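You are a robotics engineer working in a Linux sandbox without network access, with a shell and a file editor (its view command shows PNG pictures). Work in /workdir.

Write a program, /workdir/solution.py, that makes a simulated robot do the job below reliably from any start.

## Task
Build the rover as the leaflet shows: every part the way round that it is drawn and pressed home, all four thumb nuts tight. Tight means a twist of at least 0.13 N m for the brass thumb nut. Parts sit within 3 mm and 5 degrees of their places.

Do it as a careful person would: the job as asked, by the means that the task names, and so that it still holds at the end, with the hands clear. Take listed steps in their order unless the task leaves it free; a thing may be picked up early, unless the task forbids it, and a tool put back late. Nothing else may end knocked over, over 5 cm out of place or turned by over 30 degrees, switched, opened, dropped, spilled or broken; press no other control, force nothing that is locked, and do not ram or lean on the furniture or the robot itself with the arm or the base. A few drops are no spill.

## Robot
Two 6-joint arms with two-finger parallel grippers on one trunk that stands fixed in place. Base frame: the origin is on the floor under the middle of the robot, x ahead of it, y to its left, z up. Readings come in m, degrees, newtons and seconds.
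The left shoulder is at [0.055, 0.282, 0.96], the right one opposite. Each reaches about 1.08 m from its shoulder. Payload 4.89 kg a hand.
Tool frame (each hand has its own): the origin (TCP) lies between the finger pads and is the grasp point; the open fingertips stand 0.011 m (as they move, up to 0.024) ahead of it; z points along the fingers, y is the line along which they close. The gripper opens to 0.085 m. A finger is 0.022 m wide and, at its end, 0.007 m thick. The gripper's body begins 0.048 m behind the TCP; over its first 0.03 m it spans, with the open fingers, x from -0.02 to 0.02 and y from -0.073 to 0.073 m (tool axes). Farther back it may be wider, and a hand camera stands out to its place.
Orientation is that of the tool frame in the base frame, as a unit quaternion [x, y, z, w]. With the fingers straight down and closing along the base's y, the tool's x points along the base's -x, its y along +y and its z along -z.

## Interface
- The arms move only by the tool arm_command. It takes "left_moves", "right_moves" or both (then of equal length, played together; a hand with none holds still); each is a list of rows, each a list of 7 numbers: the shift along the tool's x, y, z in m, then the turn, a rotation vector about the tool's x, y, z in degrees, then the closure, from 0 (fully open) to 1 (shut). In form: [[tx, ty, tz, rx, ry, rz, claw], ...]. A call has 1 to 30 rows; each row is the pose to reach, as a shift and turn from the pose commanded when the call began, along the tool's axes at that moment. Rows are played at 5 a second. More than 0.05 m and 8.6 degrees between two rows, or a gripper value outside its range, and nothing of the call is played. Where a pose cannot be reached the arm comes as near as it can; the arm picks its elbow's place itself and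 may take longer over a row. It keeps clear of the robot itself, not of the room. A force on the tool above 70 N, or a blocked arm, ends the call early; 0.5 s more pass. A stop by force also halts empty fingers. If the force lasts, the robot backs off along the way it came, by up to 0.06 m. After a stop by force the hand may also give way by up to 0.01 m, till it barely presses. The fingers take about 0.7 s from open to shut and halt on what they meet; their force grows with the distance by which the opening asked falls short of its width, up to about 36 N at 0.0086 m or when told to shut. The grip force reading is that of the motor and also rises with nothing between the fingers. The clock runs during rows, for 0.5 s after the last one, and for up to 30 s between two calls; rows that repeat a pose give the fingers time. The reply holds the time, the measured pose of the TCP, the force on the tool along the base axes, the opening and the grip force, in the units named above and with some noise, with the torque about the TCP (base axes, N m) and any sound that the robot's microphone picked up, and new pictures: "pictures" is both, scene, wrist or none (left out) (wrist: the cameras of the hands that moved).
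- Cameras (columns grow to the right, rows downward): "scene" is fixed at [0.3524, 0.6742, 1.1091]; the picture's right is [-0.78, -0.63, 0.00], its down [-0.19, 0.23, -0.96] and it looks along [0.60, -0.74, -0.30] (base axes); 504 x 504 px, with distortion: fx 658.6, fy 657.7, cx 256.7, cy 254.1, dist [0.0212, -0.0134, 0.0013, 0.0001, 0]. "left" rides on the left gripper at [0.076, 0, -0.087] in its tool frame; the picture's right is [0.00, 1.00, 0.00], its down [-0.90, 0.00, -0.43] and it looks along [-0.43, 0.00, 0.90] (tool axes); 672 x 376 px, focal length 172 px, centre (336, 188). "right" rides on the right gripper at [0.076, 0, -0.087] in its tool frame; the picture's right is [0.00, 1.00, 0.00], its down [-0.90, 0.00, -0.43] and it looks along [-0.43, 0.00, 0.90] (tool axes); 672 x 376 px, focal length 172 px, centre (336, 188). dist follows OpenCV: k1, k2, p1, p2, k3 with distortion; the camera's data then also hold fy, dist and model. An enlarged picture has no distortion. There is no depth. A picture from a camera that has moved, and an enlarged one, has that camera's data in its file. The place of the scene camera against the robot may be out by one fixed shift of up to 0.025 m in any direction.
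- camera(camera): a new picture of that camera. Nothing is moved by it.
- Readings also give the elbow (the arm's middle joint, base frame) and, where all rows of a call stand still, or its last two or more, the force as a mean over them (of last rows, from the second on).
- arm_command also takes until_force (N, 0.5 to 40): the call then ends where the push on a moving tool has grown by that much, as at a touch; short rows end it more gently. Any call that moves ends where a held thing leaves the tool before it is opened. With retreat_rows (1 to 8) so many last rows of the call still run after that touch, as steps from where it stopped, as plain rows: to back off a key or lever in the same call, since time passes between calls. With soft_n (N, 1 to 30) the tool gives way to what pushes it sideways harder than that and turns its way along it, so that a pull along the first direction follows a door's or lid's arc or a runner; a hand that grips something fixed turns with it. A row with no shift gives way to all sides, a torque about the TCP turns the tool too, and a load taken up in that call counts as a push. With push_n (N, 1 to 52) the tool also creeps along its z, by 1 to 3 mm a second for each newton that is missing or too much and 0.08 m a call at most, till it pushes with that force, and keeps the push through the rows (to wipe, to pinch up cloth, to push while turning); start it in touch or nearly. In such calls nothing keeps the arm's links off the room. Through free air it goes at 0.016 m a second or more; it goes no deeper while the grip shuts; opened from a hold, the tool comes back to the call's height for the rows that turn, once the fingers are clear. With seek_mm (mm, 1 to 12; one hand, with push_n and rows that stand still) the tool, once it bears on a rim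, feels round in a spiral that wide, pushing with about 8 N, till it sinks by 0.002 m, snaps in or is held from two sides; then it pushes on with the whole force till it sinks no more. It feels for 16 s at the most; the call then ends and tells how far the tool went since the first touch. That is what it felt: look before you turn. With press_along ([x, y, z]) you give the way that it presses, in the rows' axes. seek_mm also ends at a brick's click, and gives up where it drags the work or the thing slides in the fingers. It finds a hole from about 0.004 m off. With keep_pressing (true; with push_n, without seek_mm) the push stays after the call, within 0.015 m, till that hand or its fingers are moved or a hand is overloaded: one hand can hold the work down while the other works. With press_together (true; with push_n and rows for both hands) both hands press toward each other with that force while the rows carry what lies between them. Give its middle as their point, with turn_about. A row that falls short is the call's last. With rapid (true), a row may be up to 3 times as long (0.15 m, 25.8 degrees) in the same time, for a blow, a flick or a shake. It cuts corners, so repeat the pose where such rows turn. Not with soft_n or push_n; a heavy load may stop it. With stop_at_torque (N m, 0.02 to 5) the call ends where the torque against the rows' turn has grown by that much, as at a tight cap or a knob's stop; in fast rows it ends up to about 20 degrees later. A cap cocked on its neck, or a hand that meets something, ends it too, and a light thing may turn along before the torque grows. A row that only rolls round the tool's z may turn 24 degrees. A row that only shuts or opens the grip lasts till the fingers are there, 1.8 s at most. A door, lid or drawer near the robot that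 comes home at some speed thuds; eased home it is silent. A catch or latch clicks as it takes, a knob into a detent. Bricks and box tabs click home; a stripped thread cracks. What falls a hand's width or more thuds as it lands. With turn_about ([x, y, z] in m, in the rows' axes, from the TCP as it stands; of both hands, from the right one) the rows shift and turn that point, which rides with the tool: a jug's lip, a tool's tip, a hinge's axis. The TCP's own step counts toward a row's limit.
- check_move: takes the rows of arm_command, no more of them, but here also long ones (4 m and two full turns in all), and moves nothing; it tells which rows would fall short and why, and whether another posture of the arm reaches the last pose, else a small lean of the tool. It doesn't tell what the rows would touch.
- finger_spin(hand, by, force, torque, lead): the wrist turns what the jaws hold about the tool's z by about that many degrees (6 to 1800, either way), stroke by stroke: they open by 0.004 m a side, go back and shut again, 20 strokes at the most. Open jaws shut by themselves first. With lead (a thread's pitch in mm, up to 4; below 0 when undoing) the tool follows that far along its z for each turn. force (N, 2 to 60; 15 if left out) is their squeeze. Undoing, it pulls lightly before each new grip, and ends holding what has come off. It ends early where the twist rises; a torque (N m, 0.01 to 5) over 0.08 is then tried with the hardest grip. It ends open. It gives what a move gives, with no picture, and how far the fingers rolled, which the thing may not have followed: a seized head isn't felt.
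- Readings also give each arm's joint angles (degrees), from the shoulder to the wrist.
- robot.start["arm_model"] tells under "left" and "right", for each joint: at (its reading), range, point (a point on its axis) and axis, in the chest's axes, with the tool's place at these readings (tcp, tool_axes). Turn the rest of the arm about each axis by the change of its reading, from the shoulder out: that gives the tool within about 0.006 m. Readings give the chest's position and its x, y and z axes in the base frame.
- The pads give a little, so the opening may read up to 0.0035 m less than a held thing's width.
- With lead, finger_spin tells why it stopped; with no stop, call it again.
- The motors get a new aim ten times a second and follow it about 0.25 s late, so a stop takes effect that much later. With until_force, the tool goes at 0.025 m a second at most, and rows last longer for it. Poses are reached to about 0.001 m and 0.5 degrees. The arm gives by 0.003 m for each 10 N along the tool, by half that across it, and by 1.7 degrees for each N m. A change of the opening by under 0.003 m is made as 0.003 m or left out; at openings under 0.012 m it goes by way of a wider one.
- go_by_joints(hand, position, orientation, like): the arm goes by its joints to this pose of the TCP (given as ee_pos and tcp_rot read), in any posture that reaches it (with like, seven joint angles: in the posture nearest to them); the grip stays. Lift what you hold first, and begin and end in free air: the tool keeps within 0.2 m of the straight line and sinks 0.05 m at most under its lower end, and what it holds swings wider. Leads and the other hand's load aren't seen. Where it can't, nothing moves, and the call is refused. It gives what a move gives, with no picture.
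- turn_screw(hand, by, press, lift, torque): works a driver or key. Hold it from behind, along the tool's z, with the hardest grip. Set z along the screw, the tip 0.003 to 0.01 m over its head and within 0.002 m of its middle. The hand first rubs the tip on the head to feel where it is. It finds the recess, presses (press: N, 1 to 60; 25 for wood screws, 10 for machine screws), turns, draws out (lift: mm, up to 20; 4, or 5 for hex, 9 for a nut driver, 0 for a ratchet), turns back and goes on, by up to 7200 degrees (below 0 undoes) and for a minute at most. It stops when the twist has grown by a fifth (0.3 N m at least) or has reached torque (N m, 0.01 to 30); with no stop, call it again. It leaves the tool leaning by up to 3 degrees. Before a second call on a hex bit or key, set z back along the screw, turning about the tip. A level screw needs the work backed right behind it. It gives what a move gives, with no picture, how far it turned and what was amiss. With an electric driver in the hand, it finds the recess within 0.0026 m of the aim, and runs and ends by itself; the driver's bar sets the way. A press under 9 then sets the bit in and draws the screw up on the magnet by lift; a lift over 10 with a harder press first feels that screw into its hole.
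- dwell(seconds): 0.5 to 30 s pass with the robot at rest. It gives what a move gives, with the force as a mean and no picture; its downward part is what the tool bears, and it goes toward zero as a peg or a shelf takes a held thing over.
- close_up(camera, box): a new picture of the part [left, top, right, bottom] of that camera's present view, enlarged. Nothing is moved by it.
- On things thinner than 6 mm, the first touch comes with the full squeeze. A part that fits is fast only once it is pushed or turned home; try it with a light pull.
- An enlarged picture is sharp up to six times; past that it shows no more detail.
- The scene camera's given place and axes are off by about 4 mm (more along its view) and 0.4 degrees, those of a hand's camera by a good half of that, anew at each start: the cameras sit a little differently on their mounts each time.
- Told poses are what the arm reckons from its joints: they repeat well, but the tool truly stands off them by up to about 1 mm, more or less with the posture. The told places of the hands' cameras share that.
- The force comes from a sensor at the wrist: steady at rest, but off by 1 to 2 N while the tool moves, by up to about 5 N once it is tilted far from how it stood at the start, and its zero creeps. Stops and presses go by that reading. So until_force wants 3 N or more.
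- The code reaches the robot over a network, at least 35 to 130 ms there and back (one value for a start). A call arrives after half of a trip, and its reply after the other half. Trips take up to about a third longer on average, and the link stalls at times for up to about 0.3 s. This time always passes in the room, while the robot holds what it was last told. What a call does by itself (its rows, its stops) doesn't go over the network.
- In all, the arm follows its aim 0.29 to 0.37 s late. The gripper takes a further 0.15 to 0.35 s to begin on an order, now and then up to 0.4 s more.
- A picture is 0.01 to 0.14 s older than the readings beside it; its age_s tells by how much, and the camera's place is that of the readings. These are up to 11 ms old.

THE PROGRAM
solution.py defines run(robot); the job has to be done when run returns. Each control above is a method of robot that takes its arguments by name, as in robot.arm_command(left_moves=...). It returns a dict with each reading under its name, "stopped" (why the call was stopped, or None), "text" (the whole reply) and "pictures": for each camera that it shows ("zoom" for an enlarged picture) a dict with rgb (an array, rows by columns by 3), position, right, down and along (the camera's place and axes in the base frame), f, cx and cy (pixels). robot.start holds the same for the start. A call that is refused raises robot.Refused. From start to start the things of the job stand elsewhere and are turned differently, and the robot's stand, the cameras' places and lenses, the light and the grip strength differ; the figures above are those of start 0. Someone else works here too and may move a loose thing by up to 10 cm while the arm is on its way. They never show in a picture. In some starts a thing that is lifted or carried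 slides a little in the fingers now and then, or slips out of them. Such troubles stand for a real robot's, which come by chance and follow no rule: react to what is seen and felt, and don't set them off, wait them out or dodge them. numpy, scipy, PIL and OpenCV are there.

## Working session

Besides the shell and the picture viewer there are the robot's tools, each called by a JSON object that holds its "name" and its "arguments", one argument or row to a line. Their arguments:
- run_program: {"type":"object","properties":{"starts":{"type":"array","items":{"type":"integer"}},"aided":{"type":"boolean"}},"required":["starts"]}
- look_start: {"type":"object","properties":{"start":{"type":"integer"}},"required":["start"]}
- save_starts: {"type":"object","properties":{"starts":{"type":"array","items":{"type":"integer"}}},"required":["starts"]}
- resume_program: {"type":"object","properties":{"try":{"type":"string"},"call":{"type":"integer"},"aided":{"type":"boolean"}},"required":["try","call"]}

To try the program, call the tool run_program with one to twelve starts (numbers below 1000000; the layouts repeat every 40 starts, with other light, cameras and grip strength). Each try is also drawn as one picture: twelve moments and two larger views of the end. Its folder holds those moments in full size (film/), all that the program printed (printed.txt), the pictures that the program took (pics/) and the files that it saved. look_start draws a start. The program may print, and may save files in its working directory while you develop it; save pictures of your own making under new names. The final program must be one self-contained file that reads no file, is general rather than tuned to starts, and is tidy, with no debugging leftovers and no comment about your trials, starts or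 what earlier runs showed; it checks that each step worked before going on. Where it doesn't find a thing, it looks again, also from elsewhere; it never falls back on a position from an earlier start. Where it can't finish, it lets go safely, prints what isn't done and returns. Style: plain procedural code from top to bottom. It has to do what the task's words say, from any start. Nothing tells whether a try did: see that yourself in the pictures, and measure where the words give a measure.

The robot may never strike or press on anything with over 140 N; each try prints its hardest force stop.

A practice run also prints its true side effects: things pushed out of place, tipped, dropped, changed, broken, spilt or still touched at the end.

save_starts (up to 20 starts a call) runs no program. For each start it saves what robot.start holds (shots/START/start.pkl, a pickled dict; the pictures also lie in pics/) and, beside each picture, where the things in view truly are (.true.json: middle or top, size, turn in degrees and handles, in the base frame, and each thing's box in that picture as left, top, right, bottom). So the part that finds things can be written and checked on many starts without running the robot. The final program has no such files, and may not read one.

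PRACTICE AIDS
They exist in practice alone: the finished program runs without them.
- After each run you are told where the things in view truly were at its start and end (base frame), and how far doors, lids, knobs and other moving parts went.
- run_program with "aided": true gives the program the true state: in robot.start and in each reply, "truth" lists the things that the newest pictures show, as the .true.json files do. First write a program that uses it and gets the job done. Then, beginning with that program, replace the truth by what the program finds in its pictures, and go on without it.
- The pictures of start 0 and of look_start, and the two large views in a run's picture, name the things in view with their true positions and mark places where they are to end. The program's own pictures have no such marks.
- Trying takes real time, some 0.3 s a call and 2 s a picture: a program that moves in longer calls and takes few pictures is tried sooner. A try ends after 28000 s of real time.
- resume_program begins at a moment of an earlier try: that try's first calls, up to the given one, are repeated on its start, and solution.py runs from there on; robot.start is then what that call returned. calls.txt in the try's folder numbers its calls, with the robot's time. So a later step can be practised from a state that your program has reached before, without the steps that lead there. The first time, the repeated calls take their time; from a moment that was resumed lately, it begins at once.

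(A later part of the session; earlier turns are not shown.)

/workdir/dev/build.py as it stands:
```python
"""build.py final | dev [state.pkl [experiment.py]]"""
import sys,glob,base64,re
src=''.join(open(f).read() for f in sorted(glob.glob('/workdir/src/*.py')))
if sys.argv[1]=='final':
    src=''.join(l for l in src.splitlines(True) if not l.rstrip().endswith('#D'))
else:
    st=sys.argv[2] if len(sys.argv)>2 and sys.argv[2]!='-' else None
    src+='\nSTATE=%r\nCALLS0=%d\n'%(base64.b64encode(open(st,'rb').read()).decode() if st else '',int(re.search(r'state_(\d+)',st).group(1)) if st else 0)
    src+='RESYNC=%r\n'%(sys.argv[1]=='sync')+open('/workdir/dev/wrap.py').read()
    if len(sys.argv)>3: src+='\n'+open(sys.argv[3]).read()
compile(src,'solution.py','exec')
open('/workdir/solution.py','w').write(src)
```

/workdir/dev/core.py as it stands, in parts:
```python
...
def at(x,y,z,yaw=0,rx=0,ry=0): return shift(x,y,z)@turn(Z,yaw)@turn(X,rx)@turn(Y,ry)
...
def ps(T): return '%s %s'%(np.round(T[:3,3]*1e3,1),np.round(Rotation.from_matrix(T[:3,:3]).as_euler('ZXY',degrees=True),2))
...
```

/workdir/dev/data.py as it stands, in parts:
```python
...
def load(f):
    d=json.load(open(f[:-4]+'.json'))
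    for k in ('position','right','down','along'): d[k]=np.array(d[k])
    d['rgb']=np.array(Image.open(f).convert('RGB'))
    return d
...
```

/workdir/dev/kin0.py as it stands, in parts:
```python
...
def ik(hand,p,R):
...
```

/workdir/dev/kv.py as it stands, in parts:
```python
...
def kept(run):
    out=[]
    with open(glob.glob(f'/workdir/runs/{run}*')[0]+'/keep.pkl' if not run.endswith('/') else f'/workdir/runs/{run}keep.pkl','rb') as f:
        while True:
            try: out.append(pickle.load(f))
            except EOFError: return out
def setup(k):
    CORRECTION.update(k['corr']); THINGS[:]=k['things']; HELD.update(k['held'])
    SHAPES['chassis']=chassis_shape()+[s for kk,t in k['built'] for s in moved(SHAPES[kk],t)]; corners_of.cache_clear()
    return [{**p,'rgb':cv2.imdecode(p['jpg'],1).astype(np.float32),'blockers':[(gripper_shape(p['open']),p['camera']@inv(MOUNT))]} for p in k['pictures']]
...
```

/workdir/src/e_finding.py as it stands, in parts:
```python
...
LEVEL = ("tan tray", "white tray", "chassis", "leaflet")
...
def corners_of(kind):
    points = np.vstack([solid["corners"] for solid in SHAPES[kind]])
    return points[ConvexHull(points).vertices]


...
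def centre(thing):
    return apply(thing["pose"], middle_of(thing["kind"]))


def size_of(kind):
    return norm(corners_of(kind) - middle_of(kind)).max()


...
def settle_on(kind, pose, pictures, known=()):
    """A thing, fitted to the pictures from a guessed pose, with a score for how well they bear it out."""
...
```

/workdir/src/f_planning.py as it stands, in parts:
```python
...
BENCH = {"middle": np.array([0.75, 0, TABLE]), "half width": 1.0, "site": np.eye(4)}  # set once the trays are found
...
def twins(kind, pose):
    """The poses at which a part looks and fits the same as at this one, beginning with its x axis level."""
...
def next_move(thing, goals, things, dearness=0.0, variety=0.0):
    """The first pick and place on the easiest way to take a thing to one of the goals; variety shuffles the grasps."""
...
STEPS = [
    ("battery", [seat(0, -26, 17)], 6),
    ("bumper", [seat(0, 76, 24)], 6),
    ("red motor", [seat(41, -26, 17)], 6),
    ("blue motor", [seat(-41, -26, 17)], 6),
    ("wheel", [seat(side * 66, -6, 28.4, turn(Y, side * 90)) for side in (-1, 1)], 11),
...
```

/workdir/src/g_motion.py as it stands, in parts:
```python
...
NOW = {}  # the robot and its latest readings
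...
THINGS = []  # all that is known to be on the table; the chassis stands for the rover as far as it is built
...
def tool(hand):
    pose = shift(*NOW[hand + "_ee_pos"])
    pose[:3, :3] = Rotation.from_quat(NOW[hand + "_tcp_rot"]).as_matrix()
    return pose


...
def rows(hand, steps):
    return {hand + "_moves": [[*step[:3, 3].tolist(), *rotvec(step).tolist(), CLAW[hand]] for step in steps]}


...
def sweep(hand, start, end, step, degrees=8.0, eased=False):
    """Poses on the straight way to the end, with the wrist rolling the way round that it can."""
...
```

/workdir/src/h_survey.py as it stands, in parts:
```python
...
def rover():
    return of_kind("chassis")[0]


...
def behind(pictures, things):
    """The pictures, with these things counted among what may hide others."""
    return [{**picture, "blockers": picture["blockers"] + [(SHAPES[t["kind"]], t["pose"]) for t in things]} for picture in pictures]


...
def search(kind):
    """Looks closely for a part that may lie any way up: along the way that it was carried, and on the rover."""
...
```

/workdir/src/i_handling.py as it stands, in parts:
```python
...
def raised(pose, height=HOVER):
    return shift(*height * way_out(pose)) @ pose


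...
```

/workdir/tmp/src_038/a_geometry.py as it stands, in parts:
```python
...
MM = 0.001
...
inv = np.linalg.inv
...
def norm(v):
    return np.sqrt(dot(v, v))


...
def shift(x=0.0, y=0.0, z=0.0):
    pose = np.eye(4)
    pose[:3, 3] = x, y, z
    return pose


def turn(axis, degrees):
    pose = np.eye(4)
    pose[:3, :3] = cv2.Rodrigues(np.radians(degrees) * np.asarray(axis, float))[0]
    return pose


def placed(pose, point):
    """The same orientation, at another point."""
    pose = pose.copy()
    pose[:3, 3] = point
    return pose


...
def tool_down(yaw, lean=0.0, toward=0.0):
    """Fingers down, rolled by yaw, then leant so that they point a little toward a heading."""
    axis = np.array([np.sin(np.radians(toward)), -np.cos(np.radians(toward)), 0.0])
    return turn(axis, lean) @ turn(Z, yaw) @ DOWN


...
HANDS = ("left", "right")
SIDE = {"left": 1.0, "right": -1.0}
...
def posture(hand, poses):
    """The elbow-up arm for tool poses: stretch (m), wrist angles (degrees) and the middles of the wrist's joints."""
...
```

View /workdir/tmp/a.png

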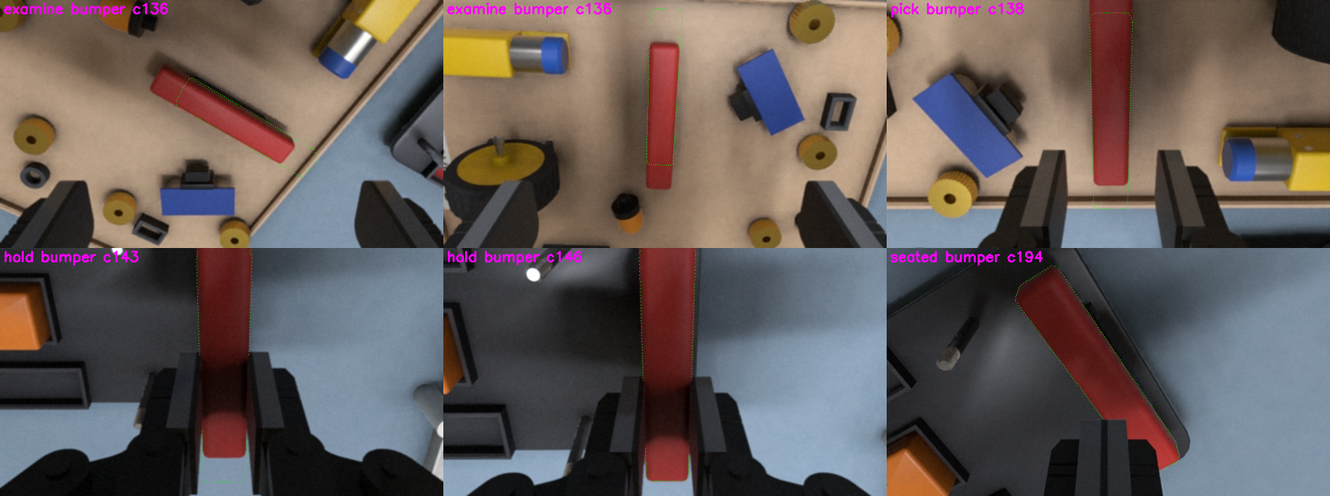

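```bash
cd /workdir/dev; cat core.py | head -40; cat ../src/d_vision.py | sed -n 60,191p; cat > t40.py <<'E'
from kv import *
K=kept('041_start51/')
k=[k for k in K if k['tag']=='examine' and k['kind']=='bumper'][0]
P=setup(k)
for d in range(-24,25,4):
    t=settle_on('bumper',k['pose']@shift(d*MM),P,[x for x in THINGS if x['kind']!='bumper'])
    print(d,ps(inv(k['pose'])@t['pose']),'%.2f'%t['score'])
E
python t40.py
```

```text
import sys,glob,pickle,time,json,os
os.environ.setdefault('OMP_NUM_THREADS','1');os.environ.setdefault('OPENBLAS_NUM_THREADS','1')
sys.path.insert(0,'/workdir'); sys.path.insert(0,'/workdir/dev')
for _f in sorted(glob.glob('/workdir/src/*.py')): exec(compile(open(_f).read(),_f,'exec'))
cv2.setNumThreads(1)
from mont import mont
from data import load
from tools_truth import truth
np.set_printoptions(suppress=True,precision=2,linewidth=160)
def at(x,y,z,yaw=0,rx=0,ry=0): return shift(x,y,z)@turn(Z,yaw)@turn(X,rx)@turn(Y,ry)
def conv(p,hand=None,opening=85):
    T=np.eye(4); T[:3,0]=p['right'];T[:3,1]=p['down'];T[:3,2]=p['along'];T[:3,3]=p['position']
    u,s,vt=np.linalg.svd(T[:3,:3]); T[:3,:3]=u@vt
    op=int(round(p['opening']*1e3)) if 'opening' in p else opening
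    return dict(camera=T,hand=hand or p['hand'],f=p['f'],centre=np.array([p['cx'],p['cy']]),rgb=cv2.GaussianBlur(p['rgb'].astype(np.float32),(0,0),0.7),blockers=[(gripper_shape(op),T@inv(MOUNT))])
def draw(p,items,k=1.0,crop=None,gain=1.0):
    sp=[edges_in(p,s,T,3/k)['spots'] for s,T in items]; im=np.clip(p['rgb']*gain,0,255).astype(np.uint8); lo=np.zeros(2)
    if crop is not None and len(sp[0]):
        lo=np.maximum(sp[0].min(0)-crop,0).astype(int); hi=(sp[0].max(0)+crop).astype(int); im=im[lo[1]:hi[1],lo[0]:hi[0]]
    im=cv2.resize(im,None,fx=k,fy=k,interpolation=cv2.INTER_CUBIC)
    for uv in sp:
      for u,v in ((uv-lo)*k).astype(int):
        if 0<=v<im.shape[0] and 0<=u<im.shape[1]: im[v,u]=(0,255,0)
    return im
def ps(T): return '%s %s'%(np.round(T[:3,3]*1e3,1),np.round(Rotation.from_matrix(T[:3,:3]).as_euler('ZXY',degrees=True),2))
import warnings; warnings.filterwarnings('ignore',message='Gimbal')
def tiles(i):
    run=[r for r in sorted(glob.glob(f'/workdir/runs/*_start{i}')) if 6<=int(r.split('/')[-1][:3])<=9][0]
    ps=[load(f) for f in sorted(glob.glob(run+'/pics/*zoom.png'))]
    hands=['right','left']+[('right','left')[(k//4)%2] for k in range(24)]
    return [conv(p,h) for p,h in zip(ps,hands)]
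def tposes(i):
    out=[]
    for t in truth(i):
        n=t['name']; c=np.array(t['centre']); y=t['yaw']
        for key,kind,dz in (('chassis','chassis',26.5),('battery','battery',8.5),('deck','deck',7),('red-ended','red motor',11),('blue-ended','blue motor',11),('spacer','spacer',0),('nut','nut',5.5),('bumper','bumper',3),('wheel','wheel',0)):
            if key in n: out.append((kind,at(*c,y+180)@shift(0,0,-dz*MM),t['tilt']))
    return out
def stations(i):
    f=f'/workdir/tmp/st{i}.pkl'
        off[..., 1] *= strength / np.maximum(strength + off[..., 0], strength)
        off[..., 0] = np.minimum(off[..., 0], 0)
    darker = tints[..., 2] - light
    darker = np.maximum(darker, 0) if colour == "black" else np.minimum(darker, 0)
    widths = 0.06 + strength * np.array([0.25, 0.07])
    like = np.exp(-0.5 * (((off / widths) ** 2).sum(-1) + (darker / spread) ** 2))
    return np.maximum(like, 0.8 * (tints[..., 2] > GLARE)) if colour == "brass" else like


def outline(solids, eye, step):
    """Points on the edges that show from the eye: place, direction, and colour and facing on either side."""
    ends = np.vstack([solid["corners"][solid["edges"]] for solid in solids])
    sides = np.vstack([solid["sides"] for solid in solids])
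    front = np.einsum("eij,ej->ei", sides, eye - ends[:, 0]) > 0
    ends = ends[(front[:, 0] != front[:, 1]) | (front[:, 0] & np.concatenate([solid["crisp"] for solid in solids]))]
    along = ends[:, 1] - ends[:, 0]
    total = np.concatenate([[0], np.cumsum(norm(np.cross(along, unit(ends[:, 0] - eye))))])
    place = np.interp(np.arange(step / 2, total[-1], step), total, np.arange(len(total)))
    edge = np.minimum(place.astype(int), len(ends) - 1)
    points, along = ends[edge, 0] + along[edge] * (place - edge)[:, None], unit(along[edge])
    across = unit(np.cross(points - eye, along))
    rays = unit(points - eye + across * np.array([-0.12, 0, 0.12])[:, None, None] * MM)
    depth, which, facing = (v.reshape(3, len(points), -1) for v in cast(solids, eye, rays.reshape(-1, 3)))
    depth = np.minimum(depth[..., 0], 9.0)
    colour = np.array([COLOURS.index(solid["colour"]) for solid in solids] + [NOTHING])[which[::2, :, 0]]
    flush = (colour[0] == colour[1]) & ((facing[0] * facing[2]).sum(1) > 0.6) & (abs(depth[0] - depth[2]) < MM)
    shows = (depth[1] > norm(points - eye) - 0.2 * MM) & ~flush
    return points[shows], across[shows], colour.T[shows], facing[::2].swapaxes(0, 1)[shows]


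def edges_in(picture, solids, pose, spacing):
    """The unhidden outline of solids at a pose, in the camera's frame, with the step in tint expected across it."""
    camera = lens(picture)
    to_camera = inv(camera) @ pose
    distance = np.median([norm(apply(to_camera, solid["middle"])) for solid in solids])
    points, across, colour, facing = outline(solids, inv(to_camera)[:3, 3], spacing * distance / picture["f"])
    points, across = apply(to_camera, points), across @ to_camera[:3, :3].T
    spots = pixels(picture, points)
    keep = inside(picture, spots) & (points[:, 2] > 0.02)
    for blocker, where in picture["blockers"]:
        seen_from = inv(where) @ camera
        for aside in (-0.7 * MM, 0.7 * MM):
            rays = unit(points[keep] + aside * across[keep]) @ seen_from[:3, :3].T
            keep[keep] = cast(blocker, seen_from[:3, 3], rays)[0] > norm(points[keep]) + 0.3 * MM
    points, across, spots, colour, upward = points[keep], across[keep], spots[keep], colour[keep], facing[keep] @ pose[2, :3]
    step = TINTS[colour[:, 1]] - TINTS[colour[:, 0]]
    dark = colour == BLACK
    step[:, 2] = np.where(dark[:, 0] != dark[:, 1], 1.0 * dark[:, 0] - dark[:, 1], 0)
    alike = colour[:, 0] == colour[:, 1]
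    step[alike, 2] = 0.7 * np.diff(np.maximum(upward[alike], 0))[:, 0]
    along = np.cross(across, points)
    tangent = unit(pixels(picture, points + 1e-3 * along) - spots)
    return {"points": points, "spots": spots, "normals": tangent[:, ::-1] * [-1, 1], "colour": colour, "step": step}


def profiles(picture, edges, reach):
    """Across each edge point: offsets in pixels, and how well a real edge there suits the expected one."""
    offsets = np.arange(-reach - 2, reach + 2.1, 0.5)
    spots = edges["spots"][:, None] + edges["normals"][:, None] * offsets[:, None]
    along = edges["normals"][:, None, ::-1] * [1, -1]
    rgb = sum(sample(picture["rgb"], spots + k * along) for k in (-1.5, 0, 1.5)) / 3
    slope = norm(rgb[:, 6:-2] - rgb[:, 2:-6]) / 2
    tints = tint(rgb)
    step = tints[:, 8:] - tints[:, :-8]
    sure = np.clip(norm(edges["step"]) / 0.35, 0, 1)[:, None]
    step[..., 2] *= np.where(abs(edges["step"][:, 2:]) > 0.1, 1, 0.4)
    suits = np.clip(0.25 + 1.5 * (unit(step) * unit(edges["step"])[:, None]).sum(-1), 0.05, 1)
    suits = np.maximum(suits, 0.7 * (np.maximum(tints[:, 8:, 2], tints[:, :-8, 2]) > GLARE))
    peak = np.zeros(slope.shape)
    peak[:, 1:-1] = (slope[:, 1:-1] >= slope[:, :-2]) & (slope[:, 1:-1] > slope[:, 2:])
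    bend = np.minimum(np.roll(slope, 1, 1) - 2 * slope + np.roll(slope, -1, 1), -1e-6)
    exact = offsets[4:-4] + 0.25 * np.clip((np.roll(slope, 1, 1) - np.roll(slope, -1, 1)) / bend, -1, 1)
    faint = np.maximum(slope - 0.8, 0)
    return exact, peak * faint / (faint + 3) * (sure * suits + (1 - sure) * 0.6)


def nudge(twist):
    """The pose for a small shift (m) and turn (radians)."""
    return shift(*twist[:3]) @ turn(twist[3:], np.degrees(1))


def carried(pose):
    """The matrix that carries a small shift and turn from a pose's own axes into those it is given in."""
    spin = pose[:3, :3]
    return np.block([[spin, np.cross(pose[:3, 3], spin.T).T], [np.zeros((3, 3)), spin]])


def edge_term(picture, solids, pose, reach, spacing=5):
    """Edge candidates for a picture, and how each point's offset changes as the solids move before the camera."""
    edges = edges_in(picture, solids, pose, spacing)
    points, normals = edges["points"], edges["normals"]
    if len(points) < 5:
        return None
    depth = points[:, 2:]
    pull = np.hstack([normals, -(normals * points[:, :2]).sum(1, keepdims=True) / depth]) * picture["f"] / depth
    scale = max(1.0, reach * picture["f"] / np.median(depth))
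    offsets, worth = profiles(picture, edges, int(min(max(scale, 3), 40)))
    return {"slopes": np.hstack([pull, np.cross(points, pull)]), "offsets": offsets, "worth": worth, "scale": scale}


def best_step(terms, stiffness, rest):
    """Robust least squares: the unknowns that bring the edge points onto edges, held toward rest by stiffness."""
    step = np.zeros(len(rest))
    for narrow in (0.7, 0.5, 0.35, 0.25, 0.2):
        weights, pulls = stiffness.copy(), stiffness @ (rest - step)
        for term in terms:
            width = max(term["scale"] * narrow, 0.9)
            gaps = term["offsets"] - (term["slopes"] @ step)[:, None]
            worth = term["worth"] * np.exp(-0.5 * (gaps / width) ** 2)
            best = np.arange(len(gaps)), worth.argmax(1)
            weighed = term["slopes"].T * worth[best] / width**2 * 0.3
            weights += weighed @ term["slopes"]
            pulls += weighed @ gaps[best]
        step += np.linalg.solve(weights, pulls)
    return step


def fit(solids, pose, pictures, reaches=(4, 2, 1), spread=(20, 20, 20, 30, 30, 30), axes=None):
    """The pose, near the given one, at which the solids suit the pictures; spread (mm, degrees) is along axes."""
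    axes = placed(np.eye(4) if axes is None else axes, pose[:3, 3])
    stiffness = np.diag(1 / (np.array(spread) * np.repeat([MM, np.radians(1)], 3)) ** 2)
    gone = np.zeros(6)
    for reach in reaches:
        terms = []
        for picture in pictures:
            term = edge_term(picture, solids, pose, reach * MM)
            if term:
                terms.append({**term, "slopes": term["slopes"] @ carried(inv(lens(picture)) @ axes)})
        step = best_step(terms, stiffness, -gone)
        pose, gone = axes @ nudge(step) @ inv(axes) @ pose, gone + step
        axes = placed(axes, pose[:3, 3])
    return pose
-24 [-16.   -0.    0.4] [ 0.01 -0.54  0.23] 0.68
-20 [-16.   -0.    0.4] [ 0.01 -0.54  0.23] 0.68
-16 [-16.   -0.    0.4] [ 0.01 -0.54  0.23] 0.68
-12 [-16.   -0.    0.4] [ 0.01 -0.54  0.23] 0.68
-8 [-16.   -0.    0.4] [ 0.01 -0.54  0.23] 0.68
-4 [-0.  -0.1  0.1] [ 0.02 -0.48  0.2 ] 0.51
0 [ 0.  -0.1  0.1] [ 0.01 -0.52  0.34] 0.51
4 [ 0.  -0.1  0.1] [-0.   -0.51  0.36] 0.51
8 [ 0.2 -0.1 -0. ] [-0.02 -0.53  0.6 ] 0.51
12 [10.  -0.1 -0.1] [-0.08 -0.64  0.64] 0.46
16 [16.5 -0.1 -0.3] [-0.07 -0.56  0.65] 0.43
20 [16.5 -0.1 -0.3] [-0.06 -0.54  0.63] 0.43
24 [17.5 -0.1 -0.4] [-0.12 -0.6   1.02] 0.42
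```

```bash
cd /workdir/dev; cat > t41.py <<'E'
from kv import *
for run in sorted(glob.glob('/workdir/runs/04[01]_*'))[int(sys.argv[1])::2]:
    r=run.split('/')[-1]
    for k in kept(r+'/'):
        if k['tag']!='examine': continue
        P=setup(k); kind=k['kind']
        if kind in LEVEL: continue
        known=[x for x in THINGS if norm(centre(x)-centre(k))>0.012 or x['kind']!=kind]
        P=behind(P,[t for t in known if t['kind']!='leaflet' and norm(centre(t)-centre(k))<size_of(t['kind'])+size_of(kind)+0.02])
        s0=settle_on(kind,k['pose'],P,known)
        ext=np.ptp(corners_of(kind),axis=0); ax=np.eye(3)[ext.argmax()]*ext.max()
        alt=[settle_on(kind,k['pose']@shift(*d*ax),P,known) for d in (-0.34,-0.17,0.17,0.34)]
        b=max(alt,key=lambda t:t['score'])
        if b['score']>s0['score']+0.01 or s0['score']<0.36: print(r,k['call'],kind,'%.2f %.2f'%(s0['score'],b['score']),ps(inv(s0['pose'])@b['pose']),flush=True)
E
(python t41.py 0 > ../tmp/o0.txt &  python t41.py 1 > ../tmp/o1.txt; wait); cat ../tmp/o0.txt ../tmp/o1.txt
```

```text
040_start160 224 wheel 0.63 0.64 [0. 0. 0.] [-3.24 -0.   -0.01]
041_start51 136 bumper 0.40 0.60 [-15.5   0.1   0.3] [0.06 0.77 0.39]
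041_start64 519 nut 0.04 0.07 [ 1.  -4.  -1.7] [-11.1   -4.37   2.95]
041_start64 554 nut 0.04 0.05 [-3.3 -2.3 -0.7] [-0.96  6.11  3.9 ]
040_start187 469 nut 0.03 0.04 [4.1 5.5 3.7] [-3.37  4.57 11.76]
040_start187 550 nut 0.04 0.09 [ 4.6 -2.9  4.6] [-3.42 -9.9  19.24]
040_start187 586 nut 0.04 0.07 [ 3.7  5.3 -5.3] [ 9.88  2.18 -1.66]
040_start187 618 nut 0.00 0.06 [-2.2 -1.8  2.1] [  3.27  -3.8  -13.23]
040_start187 622 nut 0.17 0.19 [4.3 1.5 1.3] [16.88 -3.54  5.29]
040_start187 626 nut 0.29 0.37 [-3.7  1.3  0. ] [-6.11 -0.35 -0.36]
040_start187 634 nut 0.26 0.25 [ 3.4 -0.7 -0. ] [-5.9   0.05 -0.04]
040_start187 670 nut 0.18 0.19 [2.4 1.4 0.7] [-18.74  12.58 -24.25]
040_start187 701 nut 0.26 0.23 [ 4.8 -0.7  0.1] [18.   -0.48 -0.38]
040_start187 709 nut 0.30 0.21 [ 4.4  0.3 -0.5] [-6.36  2.61  2.55]
040_start187 747 nut 0.03 0.03 [10.1 -1.8  6.2] [-6.98  5.82 -8.37]
040_start187 778 nut 0.16 0.16 [1.7 2.7 2.1] [6.39 3.64 0.95]
040_start187 782 nut 0.02 0.03 [-3.1 -0.6 -6.5] [-11.53   7.49  16.27]
040_start187 848 nut 0.02 0.05 [ 9.1 -1.7 -0.2] [-1.64 13.88 -2.41]
040_start187 884 nut 0.04 0.03 [-8.6  0.7  0.3] [3.06 0.18 0.19]
040_start187 916 nut 0.20 0.18 [1.2 0.1 0.5] [23.25  0.75 -5.88]
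040_start187 920 nut 0.21 0.21 [0.6 1.  1.1] [ 5.48  6.07 -4.47]
041_start53 56 wheel 0.28 0.19 [ 3.6  1.3 -0.6] [-1.99 -1.87  3.68]
```

```bash
cd /workdir; sed -n '/MARK battery/,$p' runs/041_start79/log.txt | cut -c1-330 | head -24; cat dev/kin0.py | head -70
```

```text
 128 c85 === MARK battery cpu 39 real 304
 137 c90 examine bumper [ 779.4 -105.6  752.5] [-157.2   89.3  144.6] -> [ 779.3 -106.3  752.6] [ 166.8   83.4 -179.4] [0.68 0.68]
 137 c90 plan right 20.4 None tilts [45, 45] [-25.5  20.    3. ] [45. 90.  0.]
 146 c92 pick bumper right width 18 32 last look [ 0.4  0.3 -0.1] [-0.  0.  0.] 0.77
 149 c93   >  {'right_moves': 8, 'until_force': 6} F[0.5, 0.2, -1.1] T[-0.04, -0.03, -0.04] o32.0 
 150 c94 gripped [0.1 0.2 0.1] [0.1 0.2 0.2] 18.5
 156 c97 hold bumper [ 0.6 -0.  -0. ] [ 0.6 -0.4  0.1] 0.64 slid [ 2.   0.1 -0.5] [ 0.5 -0.4 -4.3] 0.66
 159 c98   >  {'right_moves': 9, 'until_force': 8} F[1.7, -1.3, 1.1] T[0.2, 0.07, 0.18] o18.5 
 159 c98 put down [-0.   0.4 -0.7] [-0.  0.  0.]
 167 c104 examine bumper [ 895.9 -171.6  786.3] [119.9   0.1  90. ] -> [ 895.  -171.7  785.7] [121.1  -0.   90. ] [0.67]
 167 c104 plan right 6.2 0 tilts [60, 30] [36.4  0.  24.1] [-180.    0.  150.]
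 172 c105   >  {'right_moves': 18, 'rapid': True} F[-1.2, 0.4, -1.3] T[-0.19, -0.16, 0.07] o29.3 right hand out of reach, approached as far as the arm can: row 15 (row 15: the arm would meet the robot's body; short by 0.0 m and 5.0 degrees)
 172 c105 TROUBLE the arm did not get there
 172 c105 === MARK trouble cpu 46 real 370
 179 c132 rover in stock [774.8 108.1 740. ] [179.7   0.   -0. ] [0.42 0.42]
 179 c132 stock tan 48 lea 33 whi 30 cha 100 dec 38 whe 56 whe 49 red 49 blu 53 boa 35 sen 50 lam 54 nut 56 nut 52 nut 47 nut 45 spa 44 spa 36 spa 40 spa 37 bum 50 | doubtful
 191 c137 in seat? bumper [-0.7  1.4 -3.4] [1.5 4.4 8.7] 0.06
 196 c141 examine bumper [ 895.  -170.2  789.3] [120.9  -1.4  89.1] -> [ 894.9 -171.7  785.8] [118.8   0.   90. ] [0.63]
 196 c141 plan right 6.4 0 tilts [60, 30] [36.4  0.  24.1] [-180.    0.  150.]
 201 c142   >  {'right_moves': 19, 'rapid': True} F[-1.5, 0.1, -1.2] T[-0.18, -0.18, 0.12] o28.9 right hand out of reach, approached as far as the arm can: row 16 (row 16: the arm would meet the robot's body; short by 0.0 m and 4.0 degrees)
 201 c142 TROUBLE the arm did not get there
 201 c142 === MARK trouble cpu 51 real 435
 209 c169 rover in stock [774.5 107.5 740. ] [179.8   0.   -0. ] [0.44 0.43]
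 209 c169 stock tan 48 lea 33 whi 30 cha 100 dec 43 whe 57 whe 52 red 50 blu 59 boa 37 sen 53 lam 55 nut 60 nut 49 nut 52 nut 51 spa 45 spa 39 spa 46 spa 40 bum 56 | doubtful
import numpy as np
def unit(v): return np.asarray(v,float)/np.linalg.norm(v)
def ik(hand,p,R):
    s=1.0 if hand=='left' else -1.0
    base=np.array([0.06,0.42*s,0.96])
    z=R[:,2]
    w=np.asarray(p)-0.242*z-base
    r=np.hypot(w[0],w[1])
    az=np.arctan2(w[1],w[0])+s*np.arcsin(min(1,0.134/r))
    f=np.array([np.cos(az),np.sin(az),0]); n=np.array([-f[1],f[0],0])
    u=np.cross(z,n); su=np.linalg.norm(u); u=u/su
    a=w-0.1*u
    hx,hz=a@f,a[2]
    d=np.hypot(hx,hz)
    c=(d*d-0.4254**2-0.392**2)/(2*0.4254*0.392)
    if c>1: return None,d
    el=np.arccos(c)
    sh=np.pi/2-np.arctan2(hz,hx)-np.arctan2(0.392*np.sin(el),0.4254+0.392*np.cos(el))
    w1=np.arctan2(u[2],u@f)+sh+el
    w2=np.arccos(-s*(z@n))
    y0=np.cross(z,-u)
    w3=s*np.arctan2(np.cross(y0,R[:,1])@(-z),y0@R[:,1])
    return np.degrees([-s*az,sh,el,w1,w2,w3]),d
if __name__=='__main__':
    D=np.diag([-1.,1,-1])
    print(ik('left',[0.5778,0.2663,1.082],D),[2.2, 4.8, 0.0, 93.9, 98.7, 90.0, 2.2])
    print(ik('right',[0.8498,-0.2204,0.9302],D),[4.7, 48.5, 0.0, 51.8, 100.2, 90.0, 4.7])
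    print(ik('left',[0.8399, 0.0296, 0.8499],D),[17.8, 62.1, 0.0, 37.7, 99.8, 90.0, 17.8])
```

```bash
cd /workdir/dev; cat > t42.py <<'E'
from kv import *
from kin0 import ik
K=kept('041_start79/')
k=[k for k in K if k['tag']=='examine' and k['call']==104][0]
P=setup(k)
th=[t for t in THINGS if t['kind']=='bumper'][0]; th['pose']=at(0.895,-0.1717,0.7857,121.1,0,90)
BENCH.update(pickle.load(open('../runs/041_start79/state_105.pkl','rb'))['bench'])
goals=[tw for tw in twins('bumper',rover()['pose']@STEPS[1][1][0])]
m=next_move(th,goals,THINGS)
T=m['from']@m['grasp']
print(m['hand'],ps(m['grasp']),ps(T),T[:3,2])
for h in (0,0.035,0.1):
    U=raised(T,h); print(ik(m['hand'],U[:3,3],U[:3,:3]),{a:b for a,b in posture(m['hand'],U).items() if a!='joints'})
print(posture(m['hand'],T)['joints'])
E
python t42.py; grep -h "would meet" ../runs/*/log.txt | cut -c1-260 | awk '!s[$0]++' | head -20; grep -l "would meet" ../runs/*/log.txt
```

```text
right [36.4  0.  24.1] [-180.    0.  150.] [ 882.6 -151.1  822.1] [ 121.1    0.  -120. ] [ 0.45 -0.74 -0.5 ]
(array([  22.97,   68.58,   51.41,  133.75,  149.02, -105.94]), np.float64(0.7366482097657508)) {'stretch': np.float64(0.736648209765751), 'yaw': np.float64(-59.018146775991724), 'roll': np.float64(-105.93747506689161)}
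(array([  22.97,   65.69,   51.77,  131.22,  149.02, -105.94]), np.float64(0.7355477524447385)) {'stretch': np.float64(0.7355477524447386), 'yaw': np.float64(-59.018146775991724), 'roll': np.float64(-105.93747506689161)}
(array([  22.97,   61.  ,   51.  ,  125.76,  149.02, -105.94]), np.float64(0.7379171767468227)) {'stretch': np.float64(0.7379171767468228), 'yaw': np.float64(-59.018146775991724), 'roll': np.float64(-105.93747506689161)}
[[ 0.77  0.03  0.94]
 [ 0.68 -0.01  0.92]
 [ 0.73 -0.13  0.92]]
 234 c138   >  {'left_moves': 14, 'right_moves': 14, 'rapid': True} F[-0.6, -0.4, 0.0] T[0.08, -0.08, -0.01] o85.0 F[1.2, -0.5, -2.0] T[-0.04, -0.07, -0.04] o33.9 left hand out of reach, approached as far as the arm can: row 4 (row 4: the arm would meet the ot
 172 c105   >  {'right_moves': 18, 'rapid': True} F[-1.2, 0.4, -1.3] T[-0.19, -0.16, 0.07] o29.3 right hand out of reach, approached as far as the arm can: row 15 (row 15: the arm would meet the robot's body; short by 0.0 m and 5.0 degrees)
 201 c142   >  {'right_moves': 19, 'rapid': True} F[-1.5, 0.1, -1.2] T[-0.18, -0.18, 0.12] o28.9 right hand out of reach, approached as far as the arm can: row 16 (row 16: the arm would meet the robot's body; short by 0.0 m and 4.0 degrees)
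 232 c179   >  {'right_moves': 19, 'rapid': True} F[-1.8, 0.4, -1.5] T[-0.23, -0.21, 0.12] o29.6 right hand out of reach, approached as far as the arm can: row 16 (row 16: the arm would meet the robot's body; short by 0.0 m and 4.0 degrees)
 270 c216   >  {'right_moves': 8, 'rapid': True} F[-1.4, 0.2, -1.5] T[-0.21, -0.2, 0.1] o29.6 right hand out of reach, approached as far as the arm can: row 6 (row 6: the arm would meet the robot's body; short by 0.001 m and 3.0 degrees)
 310 c253   >  {'right_moves': 19, 'rapid': True} F[-1.4, 0.1, -1.2] T[-0.17, -0.17, 0.11] o29.3 right hand out of reach, approached as far as the arm can: row 16 (row 16: the arm would meet the robot's body; short by 0.0 m and 4.0 degrees)
 342 c290   >  {'right_moves': 19, 'rapid': True} F[-1.7, 0.3, -1.4] T[-0.19, -0.21, 0.14] o28.9 right hand out of reach, approached as far as the arm can: row 16 (row 16: the arm would meet the robot's body; short by 0.0 m and 4.0 degrees)
 374 c327   >  {'right_moves': 20, 'rapid': True} F[-1.4, 0.3, -1.1] T[-0.17, -0.18, 0.11] o29.3 right hand out of reach, approached as far as the arm can: row 16 (row 16: the arm would meet the robot's body; short by 0.0 m and 4.0 degrees)
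 412 c364   >  {'right_moves': 21, 'rapid': True} F[-1.6, -0.1, -1.3] T[-0.17, -0.18, 0.15] o29.6 right hand out of reach, approached as far as the arm can: row 16 (row 16: the arm would meet the robot's body; short by 0.0 m and 3.0 degrees)
 450 c401   >  {'right_moves': 8, 'rapid': True} F[-1.3, 0.3, -1.3] T[-0.19, -0.16, 0.1] o28.9 right hand out of reach, approached as far as the arm can: row 7 (row 7: the arm would meet the robot's body; short by 0.022 m and 2.0 degrees)
 483 c438   >  {'right_moves': 20, 'rapid': True} F[-1.9, -0.1, -1.6] T[-0.21, -0.25, 0.18] o29.6 right hand out of reach, approached as far as the arm can: row 16 (row 16: the arm would meet the robot's body; short by 0.0 m and 4.0 degrees)
../runs/031_start105/log.txt
../runs/041_start79/log.txt
```

```bash
cd /workdir; cat > dev/x9.py <<'E'
def experiment():
    out=[]
    for hand in HANDS:
        start=tool(hand)
        for toward in range(0,360,30):
            for r in range(-165,166,22):
                p=[0.68,0.2*SIDE[hand],0.9]
                base=placed(tool_down(0),p)
                base=base@turn(Z,r-float(posture(hand,base)['roll']))
                path=sweep(hand,start,base,1,60)
                n=len(path)
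                axis=np.array([np.sin(np.radians(toward)),-np.cos(np.radians(toward)),0])
                path+=[placed(turn(axis,lean)@base,p) for lean in range(30,71,4)]
                try: o=NOW['robot'].r.check_move(**rows(hand,inv(start)@np.array(path)))
                except Exception as e: o={'text':'REFUSED %s'%e}
                out.append((hand,toward,r,n,np.array(path),o['text']))
    pickle.dump(out,open('cm.pkl','wb'))
    print(out[0][-1][:600])
E
python dev/build.py dev - dev/x9.py
```

```text
(no output)
```

{"name": "run_program", "arguments": {
  "starts": [0]
}}

```text
start 0: the program ran to its end; ended at 39 s after 384 calls; force stops 0; side effects: none; picture: runs/042_start0/film.png
truly, at the start (base frame, m): rover chassis middle [0.879, -0.015, 0.767], turned -172.0 degrees; orange nine volt battery middle [0.783, 0.331, 0.753], turned 87.0 degrees; white spacer middle [0.871, 0.236, 0.759], turned 122.0 degrees; white spacer middle [0.842, 0.328, 0.759], turned 159.0 degrees; white spacer middle [0.805, 0.277, 0.759], turned -19.0 degrees; white spacer middle [0.95, 0.143, 0.759], turned -139.0 degrees; teal deck middle [0.957, 0.248, 0.764], turned 0.0 degrees; red-ended gear motor middle [0.807, 0.162, 0.756], turned -90.0 degrees; rover wheel middle [0.807, 0.218, 0.773], turned -93.0 degrees; blue-ended gear motor middle [0.761, -0.077, 0.751], turned 118.0 degrees; rover wheel middle [0.807, -0.258, 0.773], turned -89.0 degrees; red bumper middle [0.864, -0.2, 0.752], turned 15.0 degrees; brass thumb nut middle [0.958, -0.181, 0.751], turned 72.0 degrees; brass thumb nut middle [0.956, -0.251, 0.75], turned -18.0 degrees; brass thumb nut middle [0.771, -0.36, 0.75], turned -12.0 degrees; brass thumb nut middle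 [0.912, -0.38, 0.751], turned -166.0 degrees
truly, at the end (base frame, m): rover chassis middle [0.879, -0.015, 0.767], turned -172.0 degrees; orange nine volt battery middle [0.783, 0.331, 0.753], turned 87.0 degrees; white spacer middle [0.871, 0.236, 0.759], turned 122.0 degrees; white spacer middle [0.842, 0.328, 0.759], turned 159.0 degrees; white spacer middle [0.805, 0.277, 0.759], turned -19.0 degrees; white spacer middle [0.95, 0.143, 0.759], turned -139.0 degrees; teal deck middle [0.957, 0.248, 0.764], turned 0.0 degrees; red-ended gear motor middle [0.807, 0.162, 0.756], turned -90.0 degrees; rover wheel middle [0.807, 0.218, 0.773], turned -93.0 degrees; blue-ended gear motor middle [0.761, -0.077, 0.751], turned 118.0 degrees; rover wheel middle [0.807, -0.258, 0.773], turned -89.0 degrees; red bumper middle [0.864, -0.2, 0.752], turned 15.0 degrees; brass thumb nut middle [0.958, -0.181, 0.751], turned 72.0 degrees; brass thumb nut middle [0.956, -0.251, 0.75], turned -18.0 degrees; brass thumb nut middle [0.771, -0.36, 0.75], turned -12.0 degrees; brass thumb nut middle [0.912, -0.38, 0.751], turned -166.0 degrees
every row is in reach
```

```bash
cd /workdir/dev; cat > t43.py <<'E'
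from kv import *
from kin0 import ik
D=pickle.load(open('../runs/042_start0/cm.pkl','rb'))
seen=set()
for h,tw,r,n,path,t in D:
    key=re.sub(r'[\d.]+','#',t)[:150]
    if key not in seen: seen.add(key); print(h,tw,r,n,t[:400])
E
python t43.py | head -20
```

```text
left 0 -165 3 every row is in reach
left 60 -165 3 left hand would fall short: row 9, 10, 11, 12, 13, 14 (row 9: joint 6 at its end (1 is at the shoulder); short by 0.002 m and 4.0 degrees; no clear posture reaches the last pose from here; it does with the tool turned by [9.0, -9.0, -9.0] degrees about the base axes)
left 60 -77 2 left hand would fall short: row 12, 13 (row 12: the arm would meet the robot's body; short by 0.0 m and 5.0 degrees; no clear posture reaches the last pose from here; it does with the tool turned by [-10.0, 1.0, -11.0] degrees about the base axes)
left 60 -55 1 left hand would fall short: row 10, 11, 12 (row 10: the arm would meet the robot's body; short by 0.0 m and 6.0 degrees; no clear posture reaches the last pose from here; it does with the tool turned by [-12.0, 4.0, -8.0] degrees about the base axes)
left 90 -165 3 left hand would fall short: row 5, 6, 7, 8, 9, 10, 11, 12, 13, 14 (row 5: joint 6 at its end (1 is at the shoulder); short by 0.002 m and 6.0 degrees; another posture of the arm reaches the last pose)
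left 90 -143 3 left hand would fall short: row 12, 13, 14 (row 12: joint 6 at its end (1 is at the shoulder); short by 0.001 m and 3.0 degrees; another posture of the arm reaches the last pose)
left 120 -143 3 left hand would fall short: row 14 (row 14: joint 6 at its end (1 is at the shoulder); short by 0.001 m and 5.0 degrees; no clear posture reaches the last pose from here; it does with the tool turned by [-4.0, -8.0, -12.0] degrees about the base axes)
left 150 -165 3 left hand would fall short: row 11, 12, 13, 14 (row 11: joint 6 at its end (1 is at the shoulder); short by 0.002 m and 5.0 degrees; no clear posture reaches the last pose from here; it does with the tool turned by [-2.0, -20.0, -22.0] degrees about the base axes)
left 150 -143 3 left hand would fall short: row 13, 14 (row 13: joint 3 at its end (1 is at the shoulder); short by 0.001 m and 5.0 degrees; no clear posture reaches the last pose from here; it does with the tool turned by [-8.0, -25.0, -14.0] degrees about the base axes)
left 210 165 3 left hand would fall short: row 6, 7, 8, 9, 10, 11, 12, 13, 14 (row 6: joint 6 at its end (1 is at the shoulder); short by 0.001 m and 4.0 degrees; another posture of the arm reaches the last pose)
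left 240 165 3 left hand would fall short: row 4, 5, 6, 7, 8, 9, 10, 11, 12, 13, 14 (row 4: joint 6 at its end (1 is at the shoulder); short by 0.002 m and 3.0 degrees; another posture of the arm reaches the last pose)
left 270 143 3 left hand would fall short: row 14 (row 14: joint 6 at its end (1 is at the shoulder); short by 0.002 m and 6.0 degrees; another posture of the arm reaches the last pose)
right 90 -165 3 right hand would fall short: row 5, 6, 7, 8, 9, 10, 11, 12, 13, 14 (row 5: joint 6 at its end (1 is at the shoulder); short by 0.002 m and 4.0 degrees; another posture of the arm reaches the last pose)
right 90 -143 3 right hand would fall short: row 14 (row 14: joint 6 at its end (1 is at the shoulder); short by 0.002 m and 6.0 degrees; another posture of the arm reaches the last pose)
right 120 -165 3 right hand would fall short: row 4, 5, 6, 7, 8, 9, 10, 11, 12, 13, 14 (row 4: joint 6 at its end (1 is at the shoulder); short by 0.002 m and 3.0 degrees; another posture of the arm reaches the last pose)
right 120 -143 3 right hand would fall short: row 12, 13, 14 (row 12: joint 6 at its end (1 is at the shoulder); short by 0.001 m and 4.0 degrees; another posture of the arm reaches the last pose)
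right 150 -165 3 right hand would fall short: row 6, 7, 8, 9, 10, 11, 12, 13, 14 (row 6: joint 6 at its end (1 is at the shoulder); short by 0.001 m and 4.0 degrees; another posture of the arm reaches the last pose)
right 180 -165 3 right hand would fall short: row 13, 14 (row 13: joint 3 at its end (1 is at the shoulder); short by 0.001 m and 4.0 degrees; no clear posture reaches the last pose from here; it does with the tool turned by [6.0, -24.0, -17.0] degrees about the base axes)
right 210 165 3 right hand would fall short: row 11, 12, 13, 14 (row 11: joint 6 at its end (1 is at the shoulder); short by 0.002 m and 5.0 degrees; no clear posture reaches the last pose from here; it does with the tool turned by [14.0, -26.0, 4.0] degrees about the base axes)
right 240 143 3 right hand would fall short: row 14 (row 14: joint 6 at its end (1 is at the shoulder); short by 0.001 m and 5.0 degrees; no clear posture reaches the last pose from here; it does with the tool turned by [12.0, -8.0, 4.0] degrees about the base axes)
```

```bash
cd /workdir/dev; cat > t43.py <<'E'
from kv import *
from kin0 import ik
D=pickle.load(open('../runs/042_start0/cm.pkl','rb'))
bad=[];good=[]
for h,tw,r,n,path,t in D:
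    m=re.search(r'\(row (\d+): ([^;]*);',t)
    first=int(m.group(1)) if m else 99
    for i,T in enumerate(path,1):
        if i<=n or i>first: continue
        a=posture(h,T); q=ik(h,T[:3,3],T[:3,:3])[0]
        row=(h,float(a['yaw']),float(a['roll']),q[3] if q is not None else 0)
        if i==first:
            if 'meet' in m.group(2): bad.append(row+(m.group(2),))
        else: good.append(row)
for b in bad: print(b[0],*['%.0f'%v for v in b[1:4]],b[4])
for h in HANDS:
  for s in (-1,1):
    print(h,s,[(r,round(max([s*g[1] for g in good if g[0]==h and abs(g[2]-r)<12],default=0))) for r in range(-165,166,22)])
E
python t43.py
```

```text
left 66 -92 145 the arm would meet the robot's body
left 62 -70 143 the arm would meet the robot's body
left 62 -48 143 the arm would meet the robot's body
left 66 84 145 the arm would meet the robot's body
left 62 106 143 the arm would meet the robot's body
left 62 128 143 the arm would meet the robot's body
left 66 150 145 the arm would meet the robot's body
right -66 -150 145 the arm would meet the robot's body
right -62 -128 143 the arm would meet the robot's body
right -62 -106 143 the arm would meet the robot's body
right -66 -84 145 the arm would meet the robot's body
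right -62 48 143 the arm would meet the robot's body
right -62 70 143 the arm would meet the robot's body
right -66 92 145 the arm would meet the robot's body
left -1 [(-165, 64), (-143, 64), (-121, 66), (-99, 66), (-77, 66), (-55, 66), (-33, 66), (-11, 66), (11, 66), (33, 66), (55, 66), (77, 66), (99, 66), (121, 66), (143, 66), (165, 66)]
left 1 [(-165, 70), (-143, 70), (-121, 70), (-99, 62), (-77, 58), (-55, 58), (-33, 70), (-11, 70), (11, 70), (33, 70), (55, 70), (77, 62), (99, 58), (121, 58), (143, 62), (165, 49)]
right -1 [(-165, 49), (-143, 62), (-121, 58), (-99, 58), (-77, 62), (-55, 70), (-33, 70), (-11, 70), (11, 70), (33, 70), (55, 58), (77, 58), (99, 62), (121, 70), (143, 70), (165, 70)]
right 1 [(-165, 66), (-143, 66), (-121, 66), (-99, 66), (-77, 66), (-55, 66), (-33, 66), (-11, 66), (11, 66), (33, 66), (55, 66), (77, 66), (99, 66), (121, 66), (143, 64), (165, 64)]
```

```bash
cd /workdir; cat dev/ed.py; python - <<'E'
import re,glob,collections
out=collections.defaultdict(list)
for f in sorted(glob.glob('runs/03[0-3]_*/log.txt')+glob.glob('runs/04[01]_*/log.txt')):
    last=None; kind=None
    for l in open(f):
        m=re.search(r'(examine|in seat\?) ([a-z ]+?) \[',l)
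        if m: kind=m.group(2)
        m=re.search(r'pushed \[(.*?)\]',l)
        if m: last=float(m.group(1).split()[2])
        if 'seated' in l and last is not None: out[kind].append(last); last=None
for k,v in out.items(): print(k,v)
E
```

```text
def sub(p, a, b, new):
    s=open(p).read(); i=s.index(a); j=s.index(b,i) if b else len(s); open(p,'w').write(s[:i]+new+s[j:])
def rep(p, a, b):
    s=open(p).read(); assert s.count(a)==1,(s.count(a),a); open(p,'w').write(s.replace(a,b))
battery [0.0, -0.0, 0.3, -0.6, -0.1, -0.4, 0.0, -0.5, -0.7, 0.3, 0.3, 0.0, -0.7, 0.1, -0.3, -0.2, 0.3, 0.7, -0.5, 0.2, 0.5, 0.3, 0.7, 1.3, -0.3]
bumper [0.4, 0.3, 0.6, 0.2, 0.2, 0.8, -0.2, -0.7, -0.2, 0.5, 0.6, 0.2, 0.5, -0.9, -0.5, -0.1, 0.0, -0.1, 5.2, 0.6, 0.2, 0.7, 1.4]
sensor [1.0, 0.9, 0.6, 1.0, 0.2, -0.3, 1.5, 0.8, 0.2, 0.7, 0.2, 0.2, 0.7, 0.0, 1.4, 0.3, 0.5, 1.1, 2.1]
red motor [-0.4, 0.8]
lamp [1.1, 1.2, 0.3]
```

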